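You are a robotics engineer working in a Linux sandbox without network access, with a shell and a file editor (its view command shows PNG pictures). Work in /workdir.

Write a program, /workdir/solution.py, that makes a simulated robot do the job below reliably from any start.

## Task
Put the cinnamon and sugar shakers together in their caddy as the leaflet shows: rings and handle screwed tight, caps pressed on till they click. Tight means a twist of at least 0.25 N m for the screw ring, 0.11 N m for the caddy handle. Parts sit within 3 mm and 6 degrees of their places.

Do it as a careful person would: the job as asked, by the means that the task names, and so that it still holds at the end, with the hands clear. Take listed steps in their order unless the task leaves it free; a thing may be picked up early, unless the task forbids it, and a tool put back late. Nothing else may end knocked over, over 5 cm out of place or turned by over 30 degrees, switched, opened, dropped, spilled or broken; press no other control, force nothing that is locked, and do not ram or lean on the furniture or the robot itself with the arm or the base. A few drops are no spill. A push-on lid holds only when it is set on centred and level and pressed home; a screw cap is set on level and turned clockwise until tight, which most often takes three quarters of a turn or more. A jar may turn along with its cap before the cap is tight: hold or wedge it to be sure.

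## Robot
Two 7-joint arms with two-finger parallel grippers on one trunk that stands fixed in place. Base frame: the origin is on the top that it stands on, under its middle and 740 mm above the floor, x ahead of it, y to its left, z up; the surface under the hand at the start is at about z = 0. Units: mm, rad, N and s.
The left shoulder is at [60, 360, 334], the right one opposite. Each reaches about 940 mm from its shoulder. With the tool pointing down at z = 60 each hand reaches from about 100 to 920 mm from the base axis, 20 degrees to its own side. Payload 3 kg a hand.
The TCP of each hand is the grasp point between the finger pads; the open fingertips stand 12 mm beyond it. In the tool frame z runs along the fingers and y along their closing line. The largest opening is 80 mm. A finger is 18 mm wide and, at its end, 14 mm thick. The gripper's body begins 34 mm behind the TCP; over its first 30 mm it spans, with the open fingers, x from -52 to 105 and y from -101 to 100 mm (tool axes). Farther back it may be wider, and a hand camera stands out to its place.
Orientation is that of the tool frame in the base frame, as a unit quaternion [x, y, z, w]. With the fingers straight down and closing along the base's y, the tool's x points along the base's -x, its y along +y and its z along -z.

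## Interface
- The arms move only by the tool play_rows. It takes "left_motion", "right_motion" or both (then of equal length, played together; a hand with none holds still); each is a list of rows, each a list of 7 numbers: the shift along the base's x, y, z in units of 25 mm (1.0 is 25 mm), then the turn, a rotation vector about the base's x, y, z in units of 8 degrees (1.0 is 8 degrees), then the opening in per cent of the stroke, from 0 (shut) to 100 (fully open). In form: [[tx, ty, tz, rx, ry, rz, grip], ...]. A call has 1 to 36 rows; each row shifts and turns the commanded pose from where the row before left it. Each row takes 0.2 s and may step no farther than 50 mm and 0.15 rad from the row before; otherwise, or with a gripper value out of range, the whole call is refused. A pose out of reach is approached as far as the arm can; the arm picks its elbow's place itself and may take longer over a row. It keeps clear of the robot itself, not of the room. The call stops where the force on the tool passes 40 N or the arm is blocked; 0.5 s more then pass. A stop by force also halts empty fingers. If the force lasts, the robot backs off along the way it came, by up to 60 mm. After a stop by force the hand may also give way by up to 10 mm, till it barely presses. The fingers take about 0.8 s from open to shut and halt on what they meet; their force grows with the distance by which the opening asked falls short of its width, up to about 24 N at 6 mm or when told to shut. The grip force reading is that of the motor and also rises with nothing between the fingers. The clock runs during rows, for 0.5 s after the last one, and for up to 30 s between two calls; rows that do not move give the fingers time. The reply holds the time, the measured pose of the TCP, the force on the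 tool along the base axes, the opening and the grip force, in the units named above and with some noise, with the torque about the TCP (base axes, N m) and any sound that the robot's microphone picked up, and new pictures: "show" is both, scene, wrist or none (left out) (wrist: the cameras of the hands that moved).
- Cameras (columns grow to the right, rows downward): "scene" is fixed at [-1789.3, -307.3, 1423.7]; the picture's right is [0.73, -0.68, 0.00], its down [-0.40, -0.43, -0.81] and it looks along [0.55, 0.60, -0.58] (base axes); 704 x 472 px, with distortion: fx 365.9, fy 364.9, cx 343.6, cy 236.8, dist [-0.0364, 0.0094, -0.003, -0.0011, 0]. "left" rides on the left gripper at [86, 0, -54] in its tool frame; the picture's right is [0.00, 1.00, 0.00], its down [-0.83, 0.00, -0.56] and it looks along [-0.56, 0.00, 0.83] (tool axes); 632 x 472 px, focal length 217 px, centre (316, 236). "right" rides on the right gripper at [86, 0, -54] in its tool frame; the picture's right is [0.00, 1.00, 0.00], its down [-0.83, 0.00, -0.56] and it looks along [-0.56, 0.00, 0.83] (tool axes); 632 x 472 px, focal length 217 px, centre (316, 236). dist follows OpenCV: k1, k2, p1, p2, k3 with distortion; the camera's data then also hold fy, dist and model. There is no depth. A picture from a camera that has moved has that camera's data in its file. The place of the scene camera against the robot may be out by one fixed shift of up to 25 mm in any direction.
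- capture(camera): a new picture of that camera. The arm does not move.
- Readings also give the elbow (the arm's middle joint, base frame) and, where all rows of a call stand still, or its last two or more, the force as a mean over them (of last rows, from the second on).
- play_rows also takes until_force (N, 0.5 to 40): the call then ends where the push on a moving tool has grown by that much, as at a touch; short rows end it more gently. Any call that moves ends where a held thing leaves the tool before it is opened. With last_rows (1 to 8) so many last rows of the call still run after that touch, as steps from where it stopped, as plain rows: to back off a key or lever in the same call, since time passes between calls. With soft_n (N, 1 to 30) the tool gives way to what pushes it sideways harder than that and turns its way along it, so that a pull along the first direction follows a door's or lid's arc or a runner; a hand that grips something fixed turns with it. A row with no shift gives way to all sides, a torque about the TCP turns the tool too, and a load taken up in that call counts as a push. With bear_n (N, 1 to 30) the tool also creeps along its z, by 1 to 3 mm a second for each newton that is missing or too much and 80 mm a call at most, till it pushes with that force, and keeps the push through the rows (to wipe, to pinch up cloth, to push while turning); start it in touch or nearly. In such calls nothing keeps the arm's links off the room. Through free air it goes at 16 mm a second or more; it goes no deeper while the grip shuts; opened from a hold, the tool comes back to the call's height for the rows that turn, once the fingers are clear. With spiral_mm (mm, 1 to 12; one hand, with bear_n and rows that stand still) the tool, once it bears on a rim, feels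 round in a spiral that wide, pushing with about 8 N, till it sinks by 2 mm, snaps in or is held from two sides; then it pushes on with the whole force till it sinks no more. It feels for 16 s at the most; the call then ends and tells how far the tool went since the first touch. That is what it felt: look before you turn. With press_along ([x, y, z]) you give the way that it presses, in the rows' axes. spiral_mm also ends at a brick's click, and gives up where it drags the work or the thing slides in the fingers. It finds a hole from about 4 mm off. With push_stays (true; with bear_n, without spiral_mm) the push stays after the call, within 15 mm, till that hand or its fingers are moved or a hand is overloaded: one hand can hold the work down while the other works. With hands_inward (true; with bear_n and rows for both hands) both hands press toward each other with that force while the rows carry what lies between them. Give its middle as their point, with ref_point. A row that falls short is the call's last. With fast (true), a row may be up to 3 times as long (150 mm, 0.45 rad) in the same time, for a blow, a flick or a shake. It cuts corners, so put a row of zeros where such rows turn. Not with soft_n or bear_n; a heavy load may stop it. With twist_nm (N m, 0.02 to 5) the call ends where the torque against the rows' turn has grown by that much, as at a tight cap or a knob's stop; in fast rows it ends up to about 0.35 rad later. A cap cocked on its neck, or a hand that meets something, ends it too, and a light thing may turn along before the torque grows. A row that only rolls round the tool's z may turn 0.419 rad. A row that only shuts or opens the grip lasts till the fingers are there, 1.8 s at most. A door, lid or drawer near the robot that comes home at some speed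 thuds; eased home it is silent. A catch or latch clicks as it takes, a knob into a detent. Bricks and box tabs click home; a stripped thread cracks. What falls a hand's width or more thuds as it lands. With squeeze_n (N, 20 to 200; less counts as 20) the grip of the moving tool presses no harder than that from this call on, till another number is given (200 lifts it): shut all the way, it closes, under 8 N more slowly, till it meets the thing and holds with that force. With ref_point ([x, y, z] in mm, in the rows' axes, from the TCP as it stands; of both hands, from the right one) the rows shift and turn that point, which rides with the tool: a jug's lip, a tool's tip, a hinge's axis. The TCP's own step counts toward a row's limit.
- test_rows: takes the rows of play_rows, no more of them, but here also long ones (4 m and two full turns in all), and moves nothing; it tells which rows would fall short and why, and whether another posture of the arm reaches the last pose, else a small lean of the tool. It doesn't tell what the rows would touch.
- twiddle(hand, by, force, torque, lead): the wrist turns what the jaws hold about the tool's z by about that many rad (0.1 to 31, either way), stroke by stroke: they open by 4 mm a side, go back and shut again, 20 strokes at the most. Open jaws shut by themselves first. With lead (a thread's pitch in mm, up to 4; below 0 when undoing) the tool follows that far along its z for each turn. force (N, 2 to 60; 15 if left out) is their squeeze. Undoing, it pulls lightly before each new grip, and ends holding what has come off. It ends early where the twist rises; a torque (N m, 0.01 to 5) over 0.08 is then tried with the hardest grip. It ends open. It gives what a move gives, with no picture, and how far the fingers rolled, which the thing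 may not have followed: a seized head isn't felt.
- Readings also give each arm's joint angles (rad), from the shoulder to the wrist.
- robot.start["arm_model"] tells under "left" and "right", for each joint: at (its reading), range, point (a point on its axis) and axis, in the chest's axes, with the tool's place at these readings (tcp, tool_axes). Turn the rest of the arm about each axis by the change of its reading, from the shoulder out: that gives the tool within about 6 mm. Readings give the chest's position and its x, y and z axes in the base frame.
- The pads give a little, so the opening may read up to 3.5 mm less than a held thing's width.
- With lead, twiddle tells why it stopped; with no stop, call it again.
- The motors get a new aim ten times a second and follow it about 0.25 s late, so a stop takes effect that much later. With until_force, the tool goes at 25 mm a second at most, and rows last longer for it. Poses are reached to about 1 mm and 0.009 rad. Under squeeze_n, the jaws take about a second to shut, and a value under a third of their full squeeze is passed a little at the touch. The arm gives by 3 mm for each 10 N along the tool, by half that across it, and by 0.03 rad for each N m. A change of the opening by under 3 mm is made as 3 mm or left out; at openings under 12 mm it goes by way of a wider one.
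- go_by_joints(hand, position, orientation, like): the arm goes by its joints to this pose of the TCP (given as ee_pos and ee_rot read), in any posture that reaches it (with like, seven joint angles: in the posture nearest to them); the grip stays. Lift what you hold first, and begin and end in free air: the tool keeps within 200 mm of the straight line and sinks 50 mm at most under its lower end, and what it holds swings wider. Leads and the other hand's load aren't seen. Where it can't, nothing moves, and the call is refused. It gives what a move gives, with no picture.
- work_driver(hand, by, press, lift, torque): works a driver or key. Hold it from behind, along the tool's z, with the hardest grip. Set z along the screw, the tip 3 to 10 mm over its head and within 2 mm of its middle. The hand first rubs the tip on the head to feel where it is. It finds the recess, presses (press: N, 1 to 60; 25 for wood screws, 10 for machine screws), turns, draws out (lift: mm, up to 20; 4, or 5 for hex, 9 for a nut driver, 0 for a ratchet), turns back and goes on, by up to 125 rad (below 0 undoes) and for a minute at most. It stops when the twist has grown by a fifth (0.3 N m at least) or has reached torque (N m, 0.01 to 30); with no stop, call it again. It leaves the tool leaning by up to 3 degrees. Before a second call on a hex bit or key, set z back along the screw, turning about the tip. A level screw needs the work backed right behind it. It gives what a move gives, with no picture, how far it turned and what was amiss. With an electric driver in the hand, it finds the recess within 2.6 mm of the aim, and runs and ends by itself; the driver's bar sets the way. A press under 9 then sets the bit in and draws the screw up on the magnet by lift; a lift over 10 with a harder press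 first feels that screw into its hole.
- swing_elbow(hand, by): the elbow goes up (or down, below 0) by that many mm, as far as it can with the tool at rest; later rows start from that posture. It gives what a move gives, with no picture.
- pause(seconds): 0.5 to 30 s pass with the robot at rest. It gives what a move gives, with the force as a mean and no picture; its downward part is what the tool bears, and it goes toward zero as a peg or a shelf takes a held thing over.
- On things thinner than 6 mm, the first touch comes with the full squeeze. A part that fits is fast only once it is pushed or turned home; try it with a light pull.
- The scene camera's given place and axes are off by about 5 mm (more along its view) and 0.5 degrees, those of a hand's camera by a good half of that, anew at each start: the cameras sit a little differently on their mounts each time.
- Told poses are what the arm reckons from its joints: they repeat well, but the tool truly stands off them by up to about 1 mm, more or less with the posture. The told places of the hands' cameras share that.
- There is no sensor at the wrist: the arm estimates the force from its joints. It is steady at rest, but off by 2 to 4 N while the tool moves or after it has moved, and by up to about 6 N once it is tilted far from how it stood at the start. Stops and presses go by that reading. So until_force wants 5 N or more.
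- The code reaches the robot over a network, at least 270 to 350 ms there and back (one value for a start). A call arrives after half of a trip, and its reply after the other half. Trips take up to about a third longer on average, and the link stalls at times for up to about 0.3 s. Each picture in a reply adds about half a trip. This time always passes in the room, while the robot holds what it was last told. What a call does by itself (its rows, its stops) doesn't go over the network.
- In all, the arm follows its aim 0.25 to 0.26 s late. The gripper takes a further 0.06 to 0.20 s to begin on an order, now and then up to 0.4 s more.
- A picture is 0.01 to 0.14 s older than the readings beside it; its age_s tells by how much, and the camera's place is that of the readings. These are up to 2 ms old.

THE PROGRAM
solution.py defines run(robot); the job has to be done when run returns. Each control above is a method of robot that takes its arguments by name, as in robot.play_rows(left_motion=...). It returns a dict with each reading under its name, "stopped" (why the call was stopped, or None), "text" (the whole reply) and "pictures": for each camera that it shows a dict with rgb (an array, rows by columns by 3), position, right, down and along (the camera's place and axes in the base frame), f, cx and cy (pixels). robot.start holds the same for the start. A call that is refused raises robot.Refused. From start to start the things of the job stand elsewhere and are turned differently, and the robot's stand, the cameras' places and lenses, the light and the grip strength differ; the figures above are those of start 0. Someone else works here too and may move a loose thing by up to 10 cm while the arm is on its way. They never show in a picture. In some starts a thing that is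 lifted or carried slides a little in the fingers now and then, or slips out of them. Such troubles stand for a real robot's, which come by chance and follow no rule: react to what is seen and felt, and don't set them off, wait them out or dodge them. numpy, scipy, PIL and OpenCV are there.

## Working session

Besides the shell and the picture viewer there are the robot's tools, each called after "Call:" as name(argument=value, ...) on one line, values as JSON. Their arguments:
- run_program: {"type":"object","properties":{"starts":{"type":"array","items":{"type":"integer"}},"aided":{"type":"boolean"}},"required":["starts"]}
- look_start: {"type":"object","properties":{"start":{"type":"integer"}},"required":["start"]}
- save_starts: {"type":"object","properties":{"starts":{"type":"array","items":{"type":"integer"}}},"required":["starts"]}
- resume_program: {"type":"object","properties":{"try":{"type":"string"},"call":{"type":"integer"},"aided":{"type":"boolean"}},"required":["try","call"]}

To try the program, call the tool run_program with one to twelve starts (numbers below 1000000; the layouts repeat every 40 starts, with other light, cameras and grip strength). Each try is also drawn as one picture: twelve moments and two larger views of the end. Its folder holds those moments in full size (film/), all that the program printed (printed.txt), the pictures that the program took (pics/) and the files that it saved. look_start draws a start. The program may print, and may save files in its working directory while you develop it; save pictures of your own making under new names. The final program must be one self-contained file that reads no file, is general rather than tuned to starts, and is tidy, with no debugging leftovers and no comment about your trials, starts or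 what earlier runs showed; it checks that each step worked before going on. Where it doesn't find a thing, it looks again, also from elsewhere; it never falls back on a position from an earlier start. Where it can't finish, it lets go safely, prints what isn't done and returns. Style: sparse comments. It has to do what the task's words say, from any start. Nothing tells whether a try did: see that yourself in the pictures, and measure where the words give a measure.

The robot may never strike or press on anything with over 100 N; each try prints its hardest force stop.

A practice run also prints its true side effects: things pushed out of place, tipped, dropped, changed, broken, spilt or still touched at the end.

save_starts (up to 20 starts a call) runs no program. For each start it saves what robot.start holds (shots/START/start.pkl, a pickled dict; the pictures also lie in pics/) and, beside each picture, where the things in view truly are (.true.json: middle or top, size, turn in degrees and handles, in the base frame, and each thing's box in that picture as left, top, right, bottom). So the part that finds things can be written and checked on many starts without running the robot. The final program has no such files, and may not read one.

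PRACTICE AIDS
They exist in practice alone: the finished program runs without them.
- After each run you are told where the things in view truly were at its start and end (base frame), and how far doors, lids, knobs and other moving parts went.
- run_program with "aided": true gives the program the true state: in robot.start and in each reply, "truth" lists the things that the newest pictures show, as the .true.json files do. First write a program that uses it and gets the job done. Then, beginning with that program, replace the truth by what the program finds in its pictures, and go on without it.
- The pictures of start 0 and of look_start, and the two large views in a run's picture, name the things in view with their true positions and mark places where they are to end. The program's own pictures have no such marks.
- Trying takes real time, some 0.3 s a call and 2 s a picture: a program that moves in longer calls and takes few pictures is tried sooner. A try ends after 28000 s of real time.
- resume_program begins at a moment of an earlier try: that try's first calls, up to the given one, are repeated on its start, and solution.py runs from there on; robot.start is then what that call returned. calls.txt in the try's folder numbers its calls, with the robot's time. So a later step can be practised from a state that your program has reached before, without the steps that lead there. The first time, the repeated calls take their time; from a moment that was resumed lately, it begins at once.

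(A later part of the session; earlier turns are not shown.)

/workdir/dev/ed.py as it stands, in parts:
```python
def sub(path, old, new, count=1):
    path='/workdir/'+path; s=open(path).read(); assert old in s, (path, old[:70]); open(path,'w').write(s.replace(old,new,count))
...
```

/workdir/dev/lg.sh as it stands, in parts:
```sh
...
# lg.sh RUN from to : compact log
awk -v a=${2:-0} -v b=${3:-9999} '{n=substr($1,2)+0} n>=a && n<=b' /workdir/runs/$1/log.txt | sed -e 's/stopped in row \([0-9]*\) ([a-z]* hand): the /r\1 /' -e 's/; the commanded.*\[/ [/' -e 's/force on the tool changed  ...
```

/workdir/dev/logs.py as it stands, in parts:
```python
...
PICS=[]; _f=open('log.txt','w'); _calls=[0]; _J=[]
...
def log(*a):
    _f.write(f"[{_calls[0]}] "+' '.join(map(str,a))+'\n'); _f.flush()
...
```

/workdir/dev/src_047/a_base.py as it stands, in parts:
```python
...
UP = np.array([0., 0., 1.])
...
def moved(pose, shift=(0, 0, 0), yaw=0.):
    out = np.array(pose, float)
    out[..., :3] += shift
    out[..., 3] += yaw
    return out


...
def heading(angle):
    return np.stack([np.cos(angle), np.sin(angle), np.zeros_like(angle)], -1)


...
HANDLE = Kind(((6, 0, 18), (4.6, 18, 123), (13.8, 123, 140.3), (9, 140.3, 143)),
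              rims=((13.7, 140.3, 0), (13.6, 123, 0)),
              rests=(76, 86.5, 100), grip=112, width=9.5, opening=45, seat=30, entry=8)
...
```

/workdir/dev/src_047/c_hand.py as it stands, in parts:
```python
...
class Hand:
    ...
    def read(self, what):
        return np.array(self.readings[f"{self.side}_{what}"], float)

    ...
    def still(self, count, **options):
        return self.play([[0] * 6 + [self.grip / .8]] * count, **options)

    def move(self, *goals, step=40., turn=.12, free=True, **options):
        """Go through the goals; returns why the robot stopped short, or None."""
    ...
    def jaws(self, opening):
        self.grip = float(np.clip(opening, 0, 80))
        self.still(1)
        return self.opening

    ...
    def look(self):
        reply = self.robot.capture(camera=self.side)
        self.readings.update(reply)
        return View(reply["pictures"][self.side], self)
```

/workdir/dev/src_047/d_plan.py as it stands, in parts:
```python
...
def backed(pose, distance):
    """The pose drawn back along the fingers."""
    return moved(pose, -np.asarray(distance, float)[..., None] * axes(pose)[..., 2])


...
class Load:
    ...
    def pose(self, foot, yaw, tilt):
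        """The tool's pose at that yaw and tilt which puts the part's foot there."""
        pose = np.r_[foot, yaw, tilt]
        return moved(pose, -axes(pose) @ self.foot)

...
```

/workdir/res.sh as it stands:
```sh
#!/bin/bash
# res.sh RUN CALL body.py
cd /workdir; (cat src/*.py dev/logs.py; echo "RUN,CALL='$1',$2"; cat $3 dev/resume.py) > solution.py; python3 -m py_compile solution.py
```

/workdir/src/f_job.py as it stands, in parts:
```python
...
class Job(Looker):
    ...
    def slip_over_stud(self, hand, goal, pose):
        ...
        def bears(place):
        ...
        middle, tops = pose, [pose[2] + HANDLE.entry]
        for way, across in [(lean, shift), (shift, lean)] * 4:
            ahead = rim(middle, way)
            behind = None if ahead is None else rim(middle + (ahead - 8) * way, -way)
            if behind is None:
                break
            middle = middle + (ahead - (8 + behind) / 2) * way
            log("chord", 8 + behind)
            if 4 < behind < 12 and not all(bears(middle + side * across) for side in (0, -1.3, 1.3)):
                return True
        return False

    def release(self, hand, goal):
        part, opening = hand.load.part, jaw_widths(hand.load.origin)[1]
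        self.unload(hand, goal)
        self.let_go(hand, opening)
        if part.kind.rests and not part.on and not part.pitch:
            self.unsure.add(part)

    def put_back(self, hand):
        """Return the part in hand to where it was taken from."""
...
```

Call:
resume_program(try="059_start254", call=436, aided=true)

```text
start 254: the program ran to its end; ended at 902 s after 7 calls; force stops 0; side effects: none; picture: runs/060_start254/film.png
truly, at the start (base frame, mm): shaker caddy middle [269.0, 0.0, 19.0], turned -93.0 degrees; cinnamon shaker middle [206.0, -238.0, 41.0], turned 175.0 degrees; gold sieve middle [78.0, 212.0, 12.0], turned -74.0 degrees; sugar shaker middle [290.0, 187.0, 41.0], turned 27.0 degrees; silver sieve middle [166.0, -32.0, 12.0], turned -146.0 degrees; screw ring middle [305.0, -171.0, 7.0], turned -70.0 degrees; brown cap middle [392.0, -173.0, 8.0], turned -179.0 degrees; screw ring middle [395.0, 37.0, 7.0], turned -122.0 degrees; white cap middle [424.0, 139.0, 8.0], turned -95.0 degrees; caddy handle middle [322.0, 355.0, 77.0], turned 95.0 degrees; leaflet middle [606.0, 26.0, 133.0], turned -92.0 degrees; handle holder middle [322.0, 355.0, 15.0], turned -85.0 degrees
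truly, at the end (base frame, mm): shaker caddy middle [320.0, 0.0, 19.0], turned -61.0 degrees; cinnamon shaker middle [298.0, 38.0, 49.0], turned -134.0 degrees; sugar shaker middle [342.0, -39.0, 49.0], turned -170.0 degrees; screw ring middle [298.0, 38.0, 86.0], turned -61.0 degrees; brown cap middle [298.0, 38.0, 103.0], turned -150.0 degrees; screw ring middle [342.0, -39.0, 86.0], turned -147.0 degrees; white cap middle [343.0, -40.0, 103.0], turned -119.0 degrees; caddy handle middle [320.0, 0.0, 102.0], turned 48.0 degrees; leaflet middle [606.0, 26.0, 133.0], turned -92.0 degrees; handle holder middle [321.0, 355.0, 15.0], turned -85.0 degrees; leaflet middle [623.0, -780.0, 133.0], turned -90.0 degrees
Traceback (most recent call last):
  File "solution.py", line 2223, in run
    try: _run(_Spy(robot))
         ~~~~^^^^^^^^^^^^^
  File "solution.py", line 2145, in run
    job.assemble()
    ~~~~~~~~~~~~^^
  File "solution.py", line 2237, in _body
    raise SystemError
SystemError
```

```bash
cd /workdir && cut -c1-400 runs/060_start254/log.txt | head; grep -n "HANDLE" src/a_base.py src/b_eye.py src/d_plan.py
```

```text
[1] seen held [319.3  -0.6 143.3] 9.8 [-0.8 -0.4 -0.3] [ 0.15 -0.06  0.2 ] [{'centre': [319.0, -1.0, 103.0], 'size': [28.0, 28.0, 143.0], 'yaw': 47.0, 'tilt': 0, 'foot_top_z': [32.0, 175.0]}]
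[3] seen loose [319.1  -0.2 142.3] 14.0 [-0.7  1.3 -2.1] [ 0.19 -0.12  0.15] [{'centre': [319.0, -1.0, 102.0], 'size': [28.0, 28.0, 143.0], 'yaw': 48.0, 'tilt': 0, 'foot_top_z': [30.0, 173.0]}]
[5] seen later [319.1  -0.3 142.3] 14.0 [-0.5  1.3 -2.2] [ 0.18 -0.09  0.15] [{'centre': [320.0, -1.0, 102.0], 'size': [28.0, 28.0, 143.0], 'yaw': 48.0, 'tilt': 0, 'foot_top_z': [30.0, 173.0]}]
[7] seen open [319.3  -0.5 143.5] 39.8 [-0.6 -0.4 -1. ] [ 0.14 -0.05  0.13] [{'centre': [320.0, 0.0, 102.0], 'size': [28.0, 28.0, 143.0], 'yaw': 48.0, 'tilt': 0, 'foot_top_z': [30.0, 173.0]}]
[7] Traceback (most recent call last):
  File "solution.py", line 2223, in run
    try: _run(_Spy(robot))
         ~~~~^^^^^^^^^^^^^
  File "solution.py", line 2145, in run
    job.assemble()
src/a_base.py:88:HANDLE_STOWED, HANDLE_HOME, HANDLE_PITCH = 5., 25.5, 1.25
src/a_base.py:100:HANDLE = Kind(((6, 0, 18), (4.6, 18, 123), (13.8, 123, 140.3), (9, 140.3, 143)),
src/a_base.py:201:        if self.kind is HANDLE and not self.pitch:
src/b_eye.py:305:    return [*things] + [Thing("handle", HANDLE, thing.pos + HANDLE_STOWED * UP, on=thing)
src/b_eye.py:332:    options = [] if thing.kind is HANDLE else identify([view], [thing.kind], known, around)
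src/b_eye.py:340:            turns = rad(np.arange(-12, 13, 4 if thing.kind is HANDLE else 12))
src/d_plan.py:255:        for rise, back in ((0, 40), (0, 0), (25, 40), (75, 40), (75, 0))[3 * (part.kind is HANDLE):]:
src/d_plan.py:276:        height -= 3.5 * (kind is HANDLE) * (1 if part.lying else min(1, abs(tilt) / rad(40)))
src/d_plan.py:413:        return [t for t in self.room.things.values() if t.kind.stack and t.kind is not HANDLE and t.on is None]
src/d_plan.py:420:        things = [caddy] + [t for t in self.room.things.values() if t.kind in (HANDLE, HOLDER)]
```

```bash
cd /workdir && for r in runs/059_start*; do echo $r; grep -A30 SLIP_OVER $r/log.txt | grep -B1 " tap " | grep -v "^--" | sed 's/  */ /g' | tr '\n' ' ' | sed 's/\[[0-9]*\] //g; s/touch //g; s/tap//g' | cut -c1-600; echo; done
```

```text
runs/059_start219
[-0.18 0.25 -1. ]  [11. 0.] False [0.82 0.15 6.6 ]  [9. 0.] True [-0.68 0.35 6.1 ]  [-10. 0.] True [-0.18 -0.15 -0.2 ]  [-12. 0.] False [-0.18 0.35 6.3 ]  [-10. 0.] True [-0.08 -0.45 0.2 ]  [-0.5 0. ] False 

runs/059_start220

runs/059_start234
[ 0.12 -0.47 -0.8 ]  [11. 0.] False [-0.98 0.03 -0.5 ]  [9. 0.] False [-0.08 -0.07 6.1 ]  [7. 0.] True [-0.18 -0.37 0.2 ]  [-12. 0.] False [-0.08 -0.67 6.2 ]  [-10. 0.] True [-0.28 0.23 -0.6 ]  [-1.5 0. ] False 

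runs/059_start238
[-0.25 -0.02 0.7 ]  [11. 0.] False [-0.05 -0.02 6.2 ]  [9. 0.] True [ 0.55 -0.42 0. ]  [-10. 0.] False [-0.05 -0.02 6.5 ]  [-8. 0.] True [ 0.25 -0.12 -0.7 ]  [0.5 0. ] False 

runs/059_start246
[ 0.6 0.18 -0.25]  [11. 0.] False [0.8 0.18 7.25]  [9. 0.] True [-0.1 0.38 6. ]  [-10. 0.] True [-0.3 -0.22 0. ]  [-12. 0.] False [-0.3 -0.02 5.9 ]  [-10. 0.] True [-0.1 -0.32 -0.1 ]  [-0.5 0. ] False 

runs/059_start247
[-0.14 -0.16 -0.5 ]  [11. 0.] False [-0.24 0.14 6.6 ]  [9. 0.] True [-0.44 -0.26 6.4 ]  [-10. 0.] True [-0.04 -0.06 -0.9 ]  [-12. 0.] False [ 0.06 -0.16 0. ]  [-10. 0.] False [0.56 0.54 6. ]  [-8. 0.] True [-0.74 -0.36 5.7 ]  [0.5 0. ] True [ 0.36 -0.53 0. ]  [ 0.5 -1.3] False 

runs/059_start249
[ 0.66 -0.41 -0.75]  [11. 0.] False [0.26 0.29 7.65]  [9. 0.] True [ 0.16 -0.61 6.2 ]  [-10. 0.] True [-0.34 0.29 0.1 ]  [-12. 0.] False [-1.14 0.09 -0.4 ]  [-10. 0.] False [-0.34 0.49 6. ]  [-8. 0.] True [-0.24 0.19 0.1 ]  [0.5 0. ] False 

runs/059_start250
[-0.31 -0.06 -1. ]  [11. 0.] False [ 0.09 -0.36 5.6 ]  [9. 0.] True [-0.01 0.44 5.8 ]  [-10. 0.] True [ 0.29 0.14 -0.3 ]  [-12. 0.] False [ 0.79 -0.16 -0.3 ]  [-10. 0.] False [ 0.09 -0.16 6.1 ]  [-8. 0.] True [0.79 0.74 5.9 ]  [0.5 0. ] True [-0.56 -0.16 -0.3 ]  [ 0.5 -1.3] False 

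runs/059_start252
[-0. -0.77 -0.4 ]  [11. 0.] False [ 0.2 -0.67 0.3 ]  [9. 0.] False [0.4 0.13 6.8 ]  [7. 0.] True [-0.4 0.03 6.4 ]  [-12. 0.] True [-0.2 -0.17 0.4 ]  [-14. 0.] False [-0.7 0.43 0.1 ]  [-12. 0.] False [-0.2 -0.37 6.4 ]  [-10. 0.] True [-0.4 0.03 -0.1 ]  [-1.5 0. ] False 

runs/059_start254
[ 0.02 -0.38 0.9 ]  [11. 0.] False [ 0.02 -0.48 7.1 ]  [9. 0.] True [0.42 0.22 6.4 ]  [-10. 0.] True [-0.38 0.02 0.2 ]  [-12. 0.] False [-0.28 0.02 6.4 ]  [-10. 0.] True [-0.58 -0.08 -0.2 ]  [-0.5 0. ] False 

runs/059_start255
[-0.06 -0.17 -0.9 ]  [11. 0.] False [0.54 0.43 6.6 ]  [9. 0.] True [-0.36 0.13 6.2 ]  [-10. 0.] True [ 0.04 -0.37 -0.2 ]  [-12. 0.] False [-0.66 0.33 0. ]  [-10. 0.] False [ 0.34 -0.37 6.2 ]  [-8. 0.] True [-0.36 0.73 -0.1 ]  [0.5 0. ] False 

runs/059_start256
[-0.69 -0.33 -1.2 ]  [11. 0.] False [-0.09 0.07 6.5 ]  [9. 0.] True [-0.49 -0.33 6. ]  [-10. 0.] True [-0.19 0.47 0.2 ]  [-12. 0.] False [-0.69 0.47 -0.2 ]  [-10. 0.] False [-0.19 0.37 6. ]  [-8. 0.] True [ 0.31 -0.13 0.1 ]  [0.5 0. ] False 
```

```bash
cd /workdir && cat > dev/b13.py <<'E'
def _see(hand,tag):
    hand.look(); log('seen',tag,hand.tcp,hand.opening,hand.read('wrist_force'),hand.read('ft_torque'),[{k:v for k,v in t.items() if k not in('box','name')} for t in PICS[-1]['truth'] if t['name'] in('caddy handle',)])
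def _body(self):
    hand=self.hands[0]
    _see(hand,'open')
    for k in range(3): hand.still(3); _see(hand,'later')
    for k in range(7): hand.move(backed(hand.pose,10.),step=18); _see(hand,'backed')
    raise SystemError
E
./res.sh 059_start254 437 dev/b13.py; sed -n 60,135p src/a_base.py
```

```text
def circle(radius, z, count=16):
    return radius * heading(np.arange(count) * 2 * np.pi / count) + z * UP


# ---------------------------------------------------------------- the things

@dataclass(frozen=True)
class Kind:
    stack: tuple = ()   # solid discs (radius, from z, to z) above its foot
    block: tuple = ()   # half length, half width and height, if it is a block
    rims: tuple = ()    # sharp circles (radius, z, x)
    bands: tuple = ()   # finer circles, which tell its ends apart when it lies on its side
    rests: tuple = ()   # pitches in degrees at which it may lie after a fall
    grip: float = 0     # height at which it is held
    width: float = 0    # opening of the jaws on it
    opening: float = 0  # opening of the jaws round it
    sag: float = 4      # how far it may slide down in the jaws and still be held firmly
    seat: float = 0     # height of its foot once it is set in its place
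    entry: float = 0    # how far above that it can catch

    @property
    def height(self):
        return (self.block or self.stack[-1])[2]


WELL_OFFSET, WELL_RADIUS, STUD_TOP = 45., 26.5, 38.
RING_HOME, RING_PITCH = 78.5, 3.
RIGHTING = rad(82)
HANDLE_STOWED, HANDLE_HOME, HANDLE_PITCH = 5., 25.5, 1.25
KNOB_HEIGHT, KNOB_WIDTH = 131., 28.
JAR = Kind(((25, 0, 70), (24, 70, 82)), rims=((24, 82, 0), (21.2, 82, 0), (25, 0, 0)),
           bands=((25, 20, 0), (25, 24, 0), (25, 61, 0), (25, 66, 0)),
           rests=(90, 180), grip=60, width=50, opening=67, sag=22, seat=8, entry=18)
SIEVE = Kind(((21, 0, 6), (24, 6, 8), (18.3, 8, 21.5), (16.6, 21.5, 23)),
             rims=((24, 8, 0), (18.3, 21.5, 0), (16.6, 23.2, 0), (18.4, 8, 0), (20.8, 0, 0), (23.9, 6, 0)),
             rests=(113, 180), grip=21, width=36, opening=56, seat=84, entry=6)
RING = Kind(((27.8, 0, 15),), rims=((27.8, 15, 0), (19.4, 14.7, 0), (27.6, 0, 0), (24.6, 0, 0)),
            rests=(90, 180), grip=14.5, width=56, opening=73, seat=83, entry=24)
CAP = Kind(((22, 0, 16),), rims=((21.9, 15.7, 0), (22, 0, 0), (19, 0, 0)), bands=((22, 12.5, 0),),
           rests=(90, 180), grip=14.5, width=44, opening=61, seat=96, entry=11)
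HANDLE = Kind(((6, 0, 18), (4.6, 18, 123), (13.8, 123, 140.3), (9, 140.3, 143)),
              rims=((13.7, 140.3, 0), (13.6, 123, 0)),
              rests=(76, 86.5, 100), grip=112, width=9.5, opening=45, seat=30, entry=8)
HOLDER = Kind(block=(25, 25, 30), rims=((10, 30, 0),))
CADDY = Kind(block=(82, 38, 26), rims=((WELL_RADIUS, 26, -WELL_OFFSET), (WELL_RADIUS, 26, WELL_OFFSET)),
             grip=24, width=37, opening=54)


@lru_cache
def sharp_edges(kind, lying):
    """Points on the rims and corners, and the tangents there."""
    points, tangents = [np.empty((0, 3))], [np.empty((0, 3))]
    for radius, z, x in kind.rims + kind.bands * lying:
        points.append(circle(radius, z, 48) + [x, 0, 0])
        tangents.append(np.roll(circle(1, 0, 48), -12, axis=0))
    if kind.block:
        corners = np.array([[-1, -1, 1], [1, -1, 1], [1, 1, 1], [-1, 1, 1]]) * kind.block
        for corner, following in zip(corners, np.roll(corners, 1, axis=0)):
            for end in (following, corner * [1, 1, 0]):
                length = norm(end - corner)
                points.append(np.linspace(corner, end, int(length / 4))[1:-1])
                tangents.append(0 * points[-1] + (end - corner) / length)
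    return np.vstack(points), np.vstack(tangents)


@dataclass(eq=False)
class Thing:
    """Its pos is the middle of its foot; its pitch leans its axis from upright toward its yaw."""
    name: str
    kind: Kind
    pos: np.ndarray
    yaw: float = 0.
    pitch: float = 0.
    on: "Thing" = None

    @property
```

Call:
resume_program(try="059_start254", call=437, aided=true)

```text
start 254: the program ran to its end; ended at 914 s after 21 calls; force stops 0; side effects: none; picture: runs/061_start254/film.png
truly, at the start (base frame, mm): shaker caddy middle [269.0, 0.0, 19.0], turned -93.0 degrees; cinnamon shaker middle [206.0, -238.0, 41.0], turned 175.0 degrees; gold sieve middle [78.0, 212.0, 12.0], turned -74.0 degrees; sugar shaker middle [290.0, 187.0, 41.0], turned 27.0 degrees; silver sieve middle [166.0, -32.0, 12.0], turned -146.0 degrees; screw ring middle [305.0, -171.0, 7.0], turned -70.0 degrees; brown cap middle [392.0, -173.0, 8.0], turned -179.0 degrees; screw ring middle [395.0, 37.0, 7.0], turned -122.0 degrees; white cap middle [424.0, 139.0, 8.0], turned -95.0 degrees; caddy handle middle [322.0, 355.0, 77.0], turned 95.0 degrees; leaflet middle [606.0, 26.0, 133.0], turned -92.0 degrees; handle holder middle [322.0, 355.0, 15.0], turned -85.0 degrees
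truly, at the end (base frame, mm): shaker caddy middle [319.0, 0.0, 19.0], turned -60.0 degrees; cinnamon shaker middle [297.0, 38.0, 49.0], turned -134.0 degrees; sugar shaker middle [342.0, -39.0, 49.0], turned -170.0 degrees; screw ring middle [297.0, 38.0, 86.0], turned -61.0 degrees; brown cap middle [297.0, 38.0, 103.0], turned -150.0 degrees; screw ring middle [342.0, -39.0, 86.0], turned -147.0 degrees; white cap middle [343.0, -39.0, 103.0], turned -119.0 degrees; caddy handle middle [350.0, -6.0, 98.0], turned 61.0 degrees; leaflet middle [606.0, 26.0, 133.0], turned -92.0 degrees; leaflet middle [623.0, -780.0, 133.0], turned -90.0 degrees; handle holder middle [321.0, 355.0, 15.0], turned -85.0 degrees
Traceback (most recent call last):
  File "solution.py", line 2223, in run
    try: _run(_Spy(robot))
         ~~~~^^^^^^^^^^^^^
  File "solution.py", line 2145, in run
    job.assemble()
    ~~~~~~~~~~~~^^
  File "solution.py", line 2236, in _body
    raise SystemError
SystemError
```

```bash
cd /workdir && cut -c1-300 runs/061_start254/log.txt | head -n 12
```

```text
[1] seen open [319.3  -0.6 143.2] 44.8 [-0.7 -0.5  0.4] [ 0.15 -0.06  0.19] [{'centre': [332.0, -5.0, 101.0], 'size': [28.0, 28.0, 143.0], 'yaw': 44.0, 'tilt': 11, 'foot_top_z': [27.0, 175.0]}]
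[3] seen later [319.3  -0.6 143.2] 44.8 [-0.8 -0.5  0.5] [ 0.16 -0.07  0.2 ] [{'centre': [332.0, -5.0, 101.0], 'size': [28.0, 28.0, 143.0], 'yaw': 44.0, 'tilt': 11, 'foot_top_z': [27.0, 175.0]}]
[5] seen later [319.3  -0.6 143.2] 44.8 [-0.9 -0.4  0.4] [ 0.16 -0.07  0.18] [{'centre': [332.0, -5.0, 101.0], 'size': [28.0, 28.0, 143.0], 'yaw': 44.0, 'tilt': 11, 'foot_top_z': [27.0, 175.0]}]
[7] seen later [319.3  -0.5 143.2] 44.8 [-0.8 -0.4  0.5] [ 0.15 -0.05  0.18] [{'centre': [332.0, -5.0, 101.0], 'size': [28.0, 28.0, 143.0], 'yaw': 44.0, 'tilt': 11, 'foot_top_z': [27.0, 175.0]}]
[9] seen backed [320.6  -2.5 153.4] 44.8 [-0.3  0.6 -3.1] [ 0.1   0.03 -0.09] [{'centre': [345.0, -7.0, 100.0], 'size': [28.0, 28.0, 143.0], 'yaw': 55.0, 'tilt': 22, 'foot_top_z': [27.0, 173.0]}]
[11] seen backed [322.3  -4.3 162.6] 44.8 [ 0.1 -0.4 -4. ] [ 0.06  0.07 -0.1 ] [{'centre': [347.0, -6.0, 99.0], 'size': [28.0, 28.0, 143.0], 'yaw': 58.0, 'tilt': 24, 'foot_top_z': [26.0, 172.0]}]
[13] seen backed [323.8  -6.4 172.3] 44.8 [-0.6  0.2 -3.4] [ 0.   -0.08 -0.04] [{'centre': [348.0, -6.0, 99.0], 'size': [28.0, 28.0, 143.0], 'yaw': 60.0, 'tilt': 25, 'foot_top_z': [26.0, 171.0]}]
[15] seen backed [325.   -8.7 181.7] 44.8 [-0.7  0.5 -3.3] [ 0.14 -0.06 -0.1 ] [{'centre': [350.0, -6.0, 98.0], 'size': [28.0, 28.0, 143.0], 'yaw': 61.0, 'tilt': 26, 'foot_top_z': [26.0, 170.0]}]
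[17] seen backed [326.9 -11.4 191.7] 44.8 [-1.1  0.6 -3.3] [ 0.1  -0.09  0.04] [{'centre': [350.0, -6.0, 98.0], 'size': [28.0, 28.0, 143.0], 'yaw': 61.0, 'tilt': 26, 'foot_top_z': [26.0, 170.0]}]
[19] seen backed [328.6 -12.3 201.2] 44.8 [-0.5 -0.3 -4.3] [ 0.25 -0.01 -0.07] [{'centre': [350.0, -6.0, 98.0], 'size': [28.0, 28.0, 143.0], 'yaw': 61.0, 'tilt': 26, 'foot_top_z': [26.0, 170.0]}]
[21] seen backed [330.  -15.3 210.9] 44.8 [-0.6  0.6 -4.3] [ 0.08  0.02 -0.11] [{'centre': [350.0, -6.0, 98.0], 'size': [28.0, 28.0, 143.0], 'yaw': 61.0, 'tilt': 26, 'foot_top_z': [26.0, 170.0]}]
[21] Traceback (most recent call last):
```

```bash
cd /workdir/dev && cp -r ../src src_059 && cat ed.py && python3 - <<'E'
from ed import *
sub(J,'''            if 4 < behind < 12 and not all(bears(middle + side * across) for side in (0, -1.3, 1.3)):
                return True
        return False
''','''            if 4 < behind < 12 and not all(bears(middle + side * across) for side in (0, -1.3, 1.3)):
                self.ease_onto_thread(hand)
                return True
        return False

    @staticmethod
    def ease_onto_thread(hand):
        """Let the handle hang by its knob between loose jaws and sink slowly, so that it neither drops nor binds."""
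        hand.move(moved(hand.pose, 2 * UP), free=False)
        hand.jaws(HANDLE.width + 4.5)
        hand.move(moved(hand.pose, -6 * UP), step=.5, free=False)
''')
E
cat > b14.py <<'E'
def _see(hand,tag):
    hand.look(); T={t['name']:t for t in PICS[-1]['truth']}; h=T.get('caddy handle'); c=T.get('shaker caddy')
    log('seen',tag,hand.tcp,hand.opening,hand.read('wrist_force'),h and (h['centre'],h['foot_top_z'][0],h['tilt']),c and c['centre']); return h
def _body(self):
    hand=self.hands[0]; hand.grip=0; rng=np.random.default_rng(2)
    home=hand.pose.copy()
    for k in range(30):
        self.ease_onto_thread(hand)
        hand.jaws(45); h=_see(hand,'open')
        if h['tilt']>2: break
        c=np.r_[h['centre'][:2],0,0,0]; p=home.copy(); p[2]=141.3-rng.uniform(0,2.5); 
        hand.move(p,step=2,free=False); hand.jaws(0)
        st=hand.move(moved(p,5*UP),step=1,free=False); f=hand.read('wrist_force')
        a=rng.uniform(0,6.3); p=p+np.r_[rng.uniform(0,2)*heading(a),0,0]+[0,0,1.8,0,0]
        hand.move(p,step=1,free=False); log('lift',f,(p-home)[:3],hand.read('wrist_force'))
        if k<3: _see(hand,'held')
    raise SystemError
E
cd .. && ./res.sh 059_start254 436 dev/b14.py
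```

```text
def sub(path, old, new, count=1):
    path='/workdir/'+path; s=open(path).read(); assert old in s, (path, old[:70]); open(path,'w').write(s.replace(old,new,count))
def between(path, start, end, new):
    path='/workdir/'+path; s=open(path).read(); i=s.index(start); j=s.index(end,i) if end else len(s); open(path,'w').write(s[:i]+new+s[j:])
A,B,C,P,L,J='src/a_base.py','src/b_eye.py','src/c_hand.py','src/d_plan.py','src/e_look.py','src/f_job.py'
```

Call:
resume_program(try="059_start254", call=436, aided=true)

```text
start 254: the program ran to its end; ended at 1315 s after 273 calls; force stops 0; side effects: duo handle is still touched; picture: runs/062_start254/film.png
truly, at the start (base frame, mm): shaker caddy middle [269.0, 0.0, 19.0], turned -93.0 degrees; cinnamon shaker middle [206.0, -238.0, 41.0], turned 175.0 degrees; gold sieve middle [78.0, 212.0, 12.0], turned -74.0 degrees; sugar shaker middle [290.0, 187.0, 41.0], turned 27.0 degrees; silver sieve middle [166.0, -32.0, 12.0], turned -146.0 degrees; screw ring middle [305.0, -171.0, 7.0], turned -70.0 degrees; brown cap middle [392.0, -173.0, 8.0], turned -179.0 degrees; screw ring middle [395.0, 37.0, 7.0], turned -122.0 degrees; white cap middle [424.0, 139.0, 8.0], turned -95.0 degrees; caddy handle middle [322.0, 355.0, 77.0], turned 95.0 degrees; leaflet middle [606.0, 26.0, 133.0], turned -92.0 degrees; handle holder middle [322.0, 355.0, 15.0], turned -85.0 degrees
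truly, at the end (base frame, mm): shaker caddy middle [313.0, 8.0, 19.0], turned -60.0 degrees; cinnamon shaker middle [291.0, 46.0, 49.0], turned -133.0 degrees; sugar shaker middle [336.0, -31.0, 49.0], turned -170.0 degrees; screw ring middle [291.0, 46.0, 86.0], turned -60.0 degrees; brown cap middle [291.0, 46.0, 103.0], turned -149.0 degrees; screw ring middle [336.0, -31.0, 86.0], turned -146.0 degrees; white cap middle [336.0, -31.0, 103.0], turned -118.0 degrees; caddy handle middle [313.0, 8.0, 103.0], turned 60.0 degrees; leaflet middle [606.0, 26.0, 133.0], turned -92.0 degrees; handle holder middle [321.0, 355.0, 15.0], turned -85.0 degrees; leaflet middle [623.0, -780.0, 133.0], turned -90.0 degrees
Traceback (most recent call last):
  File "solution.py", line 2231, in run
    try: _run(_Spy(robot))
         ~~~~^^^^^^^^^^^^^
  File "solution.py", line 2153, in run
    job.assemble()
    ~~~~~~~~~~~~^^
  File "solution.py", line 2253, in _body
    raise SystemError
SystemError
```

```bash
cd /workdir && sed 's/  */ /g' runs/062_start254/log.txt | cut -c1-200 | head -n 70
```

```text
[5] seen open [319.5 -0.7 139.9] 44.8 [-0.7 0.3 2.6] ([319.0, 0.0, 102.0], 30.0, 0) [319.0, 0.0, 19.0]
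[9] lift [-0.6 0.2 -4.1] [-0.5 1.55 -0.85] [ 0.2 -0.4 -1.2]
[10] seen held [319.1 0.8 142.1] 9.8 [ 0.2 -0.4 -1.2] ([319.0, 1.0, 104.0], 32.0, 0) [319.0, 0.0, 19.0]
[15] seen open [319.9 0.7 139.9] 44.8 [-1.1 1.3 -1.4] ([319.0, 0.0, 102.0], 30.0, 0) [319.0, 0.0, 19.0]
[19] lift [-0.9 0.6 -4.3] [-1.17 -0.87 -0.43] [ 1.9 1. -3.2]
[20] seen held [318. -0.7 142.1] 10.1 [ 1.9 1. -3.2] ([318.0, 0.0, 103.0], 31.0, 0) [319.0, 0.0, 19.0]
[25] seen open [318.8 -1.9 139.7] 45.1 [-1.2 -0.7 -0.2] ([319.0, 0.0, 102.0], 30.0, 0) [319.0, 0.0, 19.0]
[29] lift [-0.6 -0.7 -3.2] [ 0.52 0.19 -0.67] [-0.9 -0.8 -2.5]
[30] seen held [319.9 -0.7 142.2] 10.1 [-0.9 -0.8 -2.5] ([319.0, 0.0, 103.0], 32.0, 0) [319.0, 0.0, 19.0]
[35] seen open [319.9 -1.2 139.8] 45.1 [-1.1 0.9 1.7] ([319.0, 0.0, 102.0], 30.0, 0) [319.0, 0.0, 19.0]
[39] lift [-1.2 0.7 -3.8] [-0.28 -0.12 -1.84] [-1.1 0.1 -2.4]
[44] seen open [319.2 -1.6 139.5] 45.1 [-1.2 0. -0.9] ([318.0, 1.0, 102.0], 30.0, 0) [318.0, 1.0, 19.0]
[48] lift [-1.1 -0.2 -4.3] [-0.4 -0.74 -1.28] [-1. 0.1 -2.4]
[53] seen open [319.2 -1.5 139.5] 45.1 [-0.7 1.1 2.5] ([318.0, 1.0, 102.0], 30.0, 0) [318.0, 1.0, 19.0]
[57] lift [-0.3 1. -3.9] [ 1.34 -0.26 -1.78] [-0.6 0.5 -1.5]
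[62] seen open [320.6 -1.7 139. ] 45.1 [-0.2 0.8 -1.2] ([318.0, 0.0, 102.0], 30.0, 0) [318.0, 1.0, 19.0]
[66] lift [-0.6 0.9 -2.6] [ 0.26 0.64 -1.18] [-0.8 -0.3 -1.5]
[71] seen open [319.8 -0.4 139.3] 44.8 [-0.4 0.8 -1.3] ([319.0, 2.0, 102.0], 30.0, 0) [319.0, 1.0, 19.0]
[75] lift [-1.1 -0.4 -4.3] [ 1.22 -0.96 -1.48] [-1.2 -0.4 -1.9]
[80] seen open [320.4 -1.9 139.1] 44.8 [-1.9 -0.2 1.8] ([319.0, 1.0, 102.0], 30.0, 0) [319.0, 1.0, 19.0]
[84] lift [ -1.1 -1.1 -10.3] [ 0.84 -0.42 -1. ] [-2.3 0. -8.6]
[89] seen open [320.4 -1.1 139.3] 44.8 [-1. 0.7 0.6] ([319.0, 1.0, 102.0], 30.0, 0) [319.0, 1.0, 19.0]
[93] lift [-0.7 -0.2 -5.1] [ 0.16 0.13 -1.93] [-0.2 0.5 -2.8]
[98] seen open [319.4 -0.5 138.9] 44.8 [-1. -0.2 -1.9] ([318.0, 2.0, 102.0], 30.0, 0) [318.0, 2.0, 19.0]
[102] lift [-0.5 -0.4 -4.3] [ 1.03 -0.89 -0.7 ] [-0.7 1.1 -1.7]
[107] seen open [320.7 -1.2 138.9] 44.8 [ 0.8 0.4 -0.2] ([317.0, 2.0, 102.0], 30.0, 0) [318.0, 2.0, 19.0]
[111] lift [-0.7 0. -1.8] [-0.49 -0.65 -2.32] [-0.9 1.5 -0.8]
[116] seen open [319. -1.9 138.8] 45.4 [ 0.2 0.2 -0.7] ([318.0, 2.0, 102.0], 30.0, 0) [318.0, 2.0, 19.0]
[120] lift [ 1. -0.8 -3.2] [-1.43 -0.97 -1.49] [ 1.8 1.7 -1.3]
[125] seen open [318.1 -1.8 139.4] 44.8 [ 0.1 0.5 -0.7] ([318.0, 1.0, 102.0], 30.0, 0) [318.0, 1.0, 19.0]
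[129] lift [-1.2 0. -3.1] [ 0.97 -0.75 -1.3 ] [-1.5 1.5 -1.8]
[134] seen open [320. -1.6 138.8] 44.8 [1.3 0.4 2.3] ([317.0, 2.0, 102.0], 30.0, 0) [317.0, 2.0, 19.0]
[138] lift [ 0.7 0.8 -3.4] [-1.39 0.01 -2.27] [ 1.2 -0.6 -2.1]
[143] seen open [318.3 -0.9 139.1] 44.5 [-0.7 -0.3 -1.2] ([317.0, 2.0, 102.0], 30.0, 0) [317.0, 2.0, 19.0]
[147] lift [-0.1 -0.4 -1.8] [-0.43 -0.07 -1.05] [-0.4 -0.1 -0.4]
[152] seen open [318.6 -0.9 138.9] 44.8 [-1.3 1.9 1.1] ([317.0, 2.0, 102.0], 30.0, 0) [317.0, 2.0, 19.0]
[156] lift [-0.2 -0.3 -4.3] [ 1.36 0.34 -0.45] [-1.8 -0.3 -1.9]
[161] seen open [319.8 -0.2 139. ] 44.8 [-0.1 1. -0.4] ([317.0, 2.0, 102.0], 30.0, 0) [317.0, 2.0, 19.0]
[165] lift [ 0.2 0.5 -3.9] [ 1.35 -0.98 -1.34] [-1.1 0.6 -2.4]
[170] seen open [320.3 -1.7 138.8] 44.5 [-1. 1.3 2.6] ([316.0, 2.0, 102.0], 30.0, 0) [316.0, 3.0, 19.0]
[174] lift [ 0.1 0.4 -4.2] [ 1.17 -0.18 -1.16] [-2.8 0.2 -0.5]
[179] seen open [319.8 -0.7 138.9] 44.5 [-0.9 -0.3 2.5] ([317.0, 3.0, 102.0], 30.0, 0) [317.0, 3.0, 19.0]
[183] lift [-0.4 -0.8 -3.5] [-0.33 0.21 -2.11] [-0.2 -0.7 -1.3]
[188] seen open [318.9 -0.1 138.6] 44.5 [ 0.1 -0.1 -0.9] ([316.0, 4.0, 102.0], 30.0, 0) [316.0, 4.0, 19.0]
[192] lift [-0.1 0.5 -4.5] [ 0.5 1.1 -0.63] [-2. -1.5 -1.7]
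[197] seen open [319.1 0.9 138.8] 45.4 [-0.3 -1.4 1.1] ([316.0, 4.0, 102.0], 30.0, 0) [316.0, 4.0, 19.0]
[201] lift [-0.5 -0.2 -4. ] [ 1.65 0.21 -0.48] [-2.2 -0.2 -1.4]
[206] seen open [319.9 0.5 138.5] 45.4 [-0.1 0.6 -0.1] ([316.0, 4.0, 102.0], 30.0, 0) [316.0, 4.0, 19.0]
[210] lift [-0.5 0.6 -3. ] [-0.93 0.29 -0.45] [ 0. 0.7 -0.8]
[215] seen open [317.7 1.1 139. ] 45.4 [-0.1 0.6 2.4] ([316.0, 5.0, 102.0], 30.0, 0) [316.0, 5.0, 19.0]
[219] lift [ 0.1 0.5 -3.7] [-1.87 -0.06 -1.75] [ 2. -0.5 -2. ]
[224] seen open [317.2 0.7 138.9] 45.4 [ 0.3 1.3 -0.1] ([316.0, 5.0, 102.0], 30.0, 0) [316.0, 5.0, 19.0]
[228] lift [-0.7 0.4 -3.2] [-1.1 -0.57 -2.08] [-0.2 0.1 -1.6]
[233] seen open [317.7 0.2 138.4] 45.1 [-0.2 0.4 -0.3] ([316.0, 6.0, 102.0], 30.0, 0) [316.0, 6.0, 19.0]
[237] lift [-1.3 1.1 -4. ] [ 0.44 -0.09 -1.47] [-0.1 0.6 -3. ]
[242] seen open [319.4 1.1 138. ] 45.1 [-0.4 1.2 1.8] ([315.0, 7.0, 102.0], 30.0, 0) [315.0, 7.0, 19.0]
[246] lift [-0.8 -0.4 -4.6] [-0.08 -0.03 -1.92] [ 0.2 -1.1 -3.4]
[251] seen open [318.4 0.9 138. ] 45.1 [ 0.4 -1.4 1.7] ([314.0, 7.0, 102.0], 30.0, 0) [314.0, 7.0, 19.0]
[255] lift [ 0.4 -0.6 -4. ] [ 1.42 -0.67 -0.94] [ 0. 1.1 -1.3]
[260] seen open [319.9 0.3 137.9] 45.1 [-0.3 0.1 -0.6] ([313.0, 7.0, 102.0], 30.0, 0) [313.0, 7.0, 19.0]
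[264] lift [ 1.1 0.5 -5.2] [-0.01 0.02 -0.23] [ 1.3 0.6 -3.1]
[269] seen open [318.3 1.1 138.6] 44.8 [ 0.7 0.4 -0.8] ([313.0, 7.0, 102.0], 30.0, 0) [313.0, 7.0, 19.0]
[273] lift [ 0.2 -0.1 -4.3] [ 0.09 0.07 -2.27] [-0.1 -0.4 -2.8]
[273] Traceback (most recent call last):
 File "solution.py", line 2231, in run
 try: _run(_Spy(robot))
 ~~~~^^^^^^^^^^^^^
 File "solution.py", line 2153, in run
 job.assemble()
 ~~~~~~~~~~~~^^
```

```bash
cd /workdir && grep -n "slipped" runs/059_start220/log.txt; grep -v " seek \|pinpoint? " runs/059_start220/log.txt | awk '/BRING white cap/{f=1} f' | sed -e 's/stopped in row \([0-9]*\) ([a-z]* hand): the /r\1 /' -e 's/; the commanded.*\[/ [/' -e 's/force on the tool changed by as much as was asked/touch/' -e 's/  */ /g' | cut -c1-150 | head -n 75
```

```text
328:[450] PRINT Trying again with the white cap: it slipped out of the fingers
[439] BRING white cap white cap
[439] TAKE_STANCE left:[257. 370. 17.] y48 t30 
[444] GRASP white cap left:[257. 370. 17.] y48 t30
[445] pinpoint white cap 0.81 [260.11 374.37 0. ]
[445] true white cap [260. 374. 0.] err [0.1 0.4 0. ] tilt 0 dyaw 0
[448] DELIVER white cap left:[305. -28. 113.] y-58 t30 white cap 
[450] play_rows left [413.7, 197.1, 174.3] [0.5, 0.6, -0.6] r19 held thing left the tool ['heard: thud']
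[450] PRINT Trying again with the white cap: it slipped out of the fingers
[450] RECOVER
[452] OVERLOOK [413.66 197.1 8. ]
[452] TAKE_STANCE right:[414. 197. 205.] y43 t0 
[459] FOLLOW white cap [413.66 197.1 8. ] 
[459] found [315.52 206.52 0. ] 0.55
[459] TAKE_STANCE right:[315. 207. 14.] y76 t0 
[464] GRASP white cap right:[315. 207. 14.] y76 t0
[465] FOLLOW white cap 
[465] found [315.05 206.93 0. ] 0.69
[465] pinpoint white cap 0.79 [314.92 206.19 16. ]
[465] OFF white cap [315. 206. 0.] err [-0.1 0.2 16. ] tilt 180 dyaw 0
[468] DELIVER white cap right:[270. 135. 14.] y77 t0 white cap 
[473] play_rows right [270.4, 135.6, 14.0] [1.0, 0.8, 0.5] r11 touch []
[473] touch [0.39 0.56 5.9 ]
[476] pinpoint white cap 0.8 [270.43 135.63 16. ]
[476] doubt caddy 0.28 58
[476] FOLLOW caddy
[476] pinpoint caddy 0.77 [339.16 -0.04 0. ]
[476] OFF white cap [270. 136. 0.] err [ 0.4 -0.4 16. ] tilt 180 dyaw 0
[476] TAKE_STANCE right:[270. 136. 14.] y42 t0 
[481] GRASP white cap right:[270. 136. 14.] y42 t0
[482] pinpoint white cap 0.77 [270.28 135.77 16. ]
[482] OFF white cap [270. 136. 0.] err [ 0.3 -0.2 16. ] tilt 180 dyaw 0
[485] DELIVER white cap right:[240. 120. 14.] y44 t0 white cap 
[490] play_rows right [240.7, 120.7, 14.2] [0.7, 1.1, 1.0] r10 touch []
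[490] touch [0.25 0.26 6.4 ]
[493] pinpoint white cap 0.75 [240.29 120.23 16. ]
[493] OFF white cap [240. 121. 0.] err [ 0.3 -0.8 16. ] tilt 180 dyaw 0
[493] TAKE_STANCE right:[240. 120. 14.] y44 t0 
[498] GRASP white cap right:[240. 120. 14.] y44 t0
[499] pinpoint white cap 0.76 [240.3 120.33 16. ]
[499] OFF white cap [240. 121. 0.] err [ 0.3 -0.7 16. ] tilt 180 dyaw 0
[502] DELIVER white cap right:[240. 120. 14.] y44 t0 white cap 
[507] play_rows right [239.8, 120.4, 14.3] [0.7, -0.3, 0.9] r11 touch []
[507] touch [-0.35 0.26 6.1 ]
[510] pinpoint white cap 0.76 [239.5 120.15 16. ]
[510] TAKE_STANCE right:[239. 120. 14.] y44 t0 
[515] GRASP white cap right:[239. 120. 14.] y44 t0
[516] pinpoint white cap 0.76 [239.76 120.17 16. ]
[519] DELIVER white cap right:[240. 120. 14.] y44 t0 white cap 
[524] play_rows right [239.7, 119.9, 14.7] [1.1, 0.8, 1.1] r10 touch []
[524] touch [-0.13 0.06 6. ]
[527] pinpoint white cap 0.76 [239.87 119.94 16. ]
[527] OFF white cap [240. 121. 0.] err [-0.1 -1.1 16. ] tilt 180 dyaw 0
[527] TAKE_STANCE right:[240. 120. 14.] y44 t0 
[532] GRASP white cap right:[240. 120. 14.] y44 t0
[533] pinpoint white cap 0.74 [239.58 119.89 16. ]
[533] OFF white cap [240. 121. 0.] err [-0.4 -1.1 16. ] tilt 180 dyaw 0
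[536] DELIVER white cap right:[240. 120. 14.] y44 t0 white cap 
[541] play_rows right [239.9, 119.8, 13.9] [0.6, 0.4, 1.0] r11 touch []
[541] touch [-0.12 -0.22 6.1 ]
[544] pinpoint white cap 0.74 [240.22 119.78 16. ]
[544] TAKE_STANCE right:[240. 120. 14.] y44 t0 
[549] GRASP white cap right:[240. 120. 14.] y44 t0
[550] pinpoint white cap 0.77 [240.2 120.12 16. ]
[553] DELIVER white cap right:[240. 120. 14.] y44 t0 white cap 
[558] play_rows right [240.5, 121.1, 13.9] [0.6, 0.3, 1.2] r10 touch []
[558] touch [0.42 1.02 6.1 ]
[561] pinpoint white cap 0.78 [240.34 120.03 16. ]
[561] TAKE_STANCE right:[240. 120. 14.] y44 t0 
[566] GRASP white cap right:[240. 120. 14.] y44 t0
[567] pinpoint white cap 0.76 [240.1 119.99 16. ]
[570] DELIVER white cap right:[240. 120. 14.] y44 t0 white cap 
[575] play_rows right [239.9, 120.3, 13.7] [0.4, 0.3, 1.4] r10 touch []
[575] touch [-0.1 0.3 6.2]
[578] pinpoint white cap 0.72 [239.94 120.17 16. ]
[578] OFF white cap [240. 121. 0.] err [-0.1 -0.8 16. ] tilt 180 dyaw 0
```

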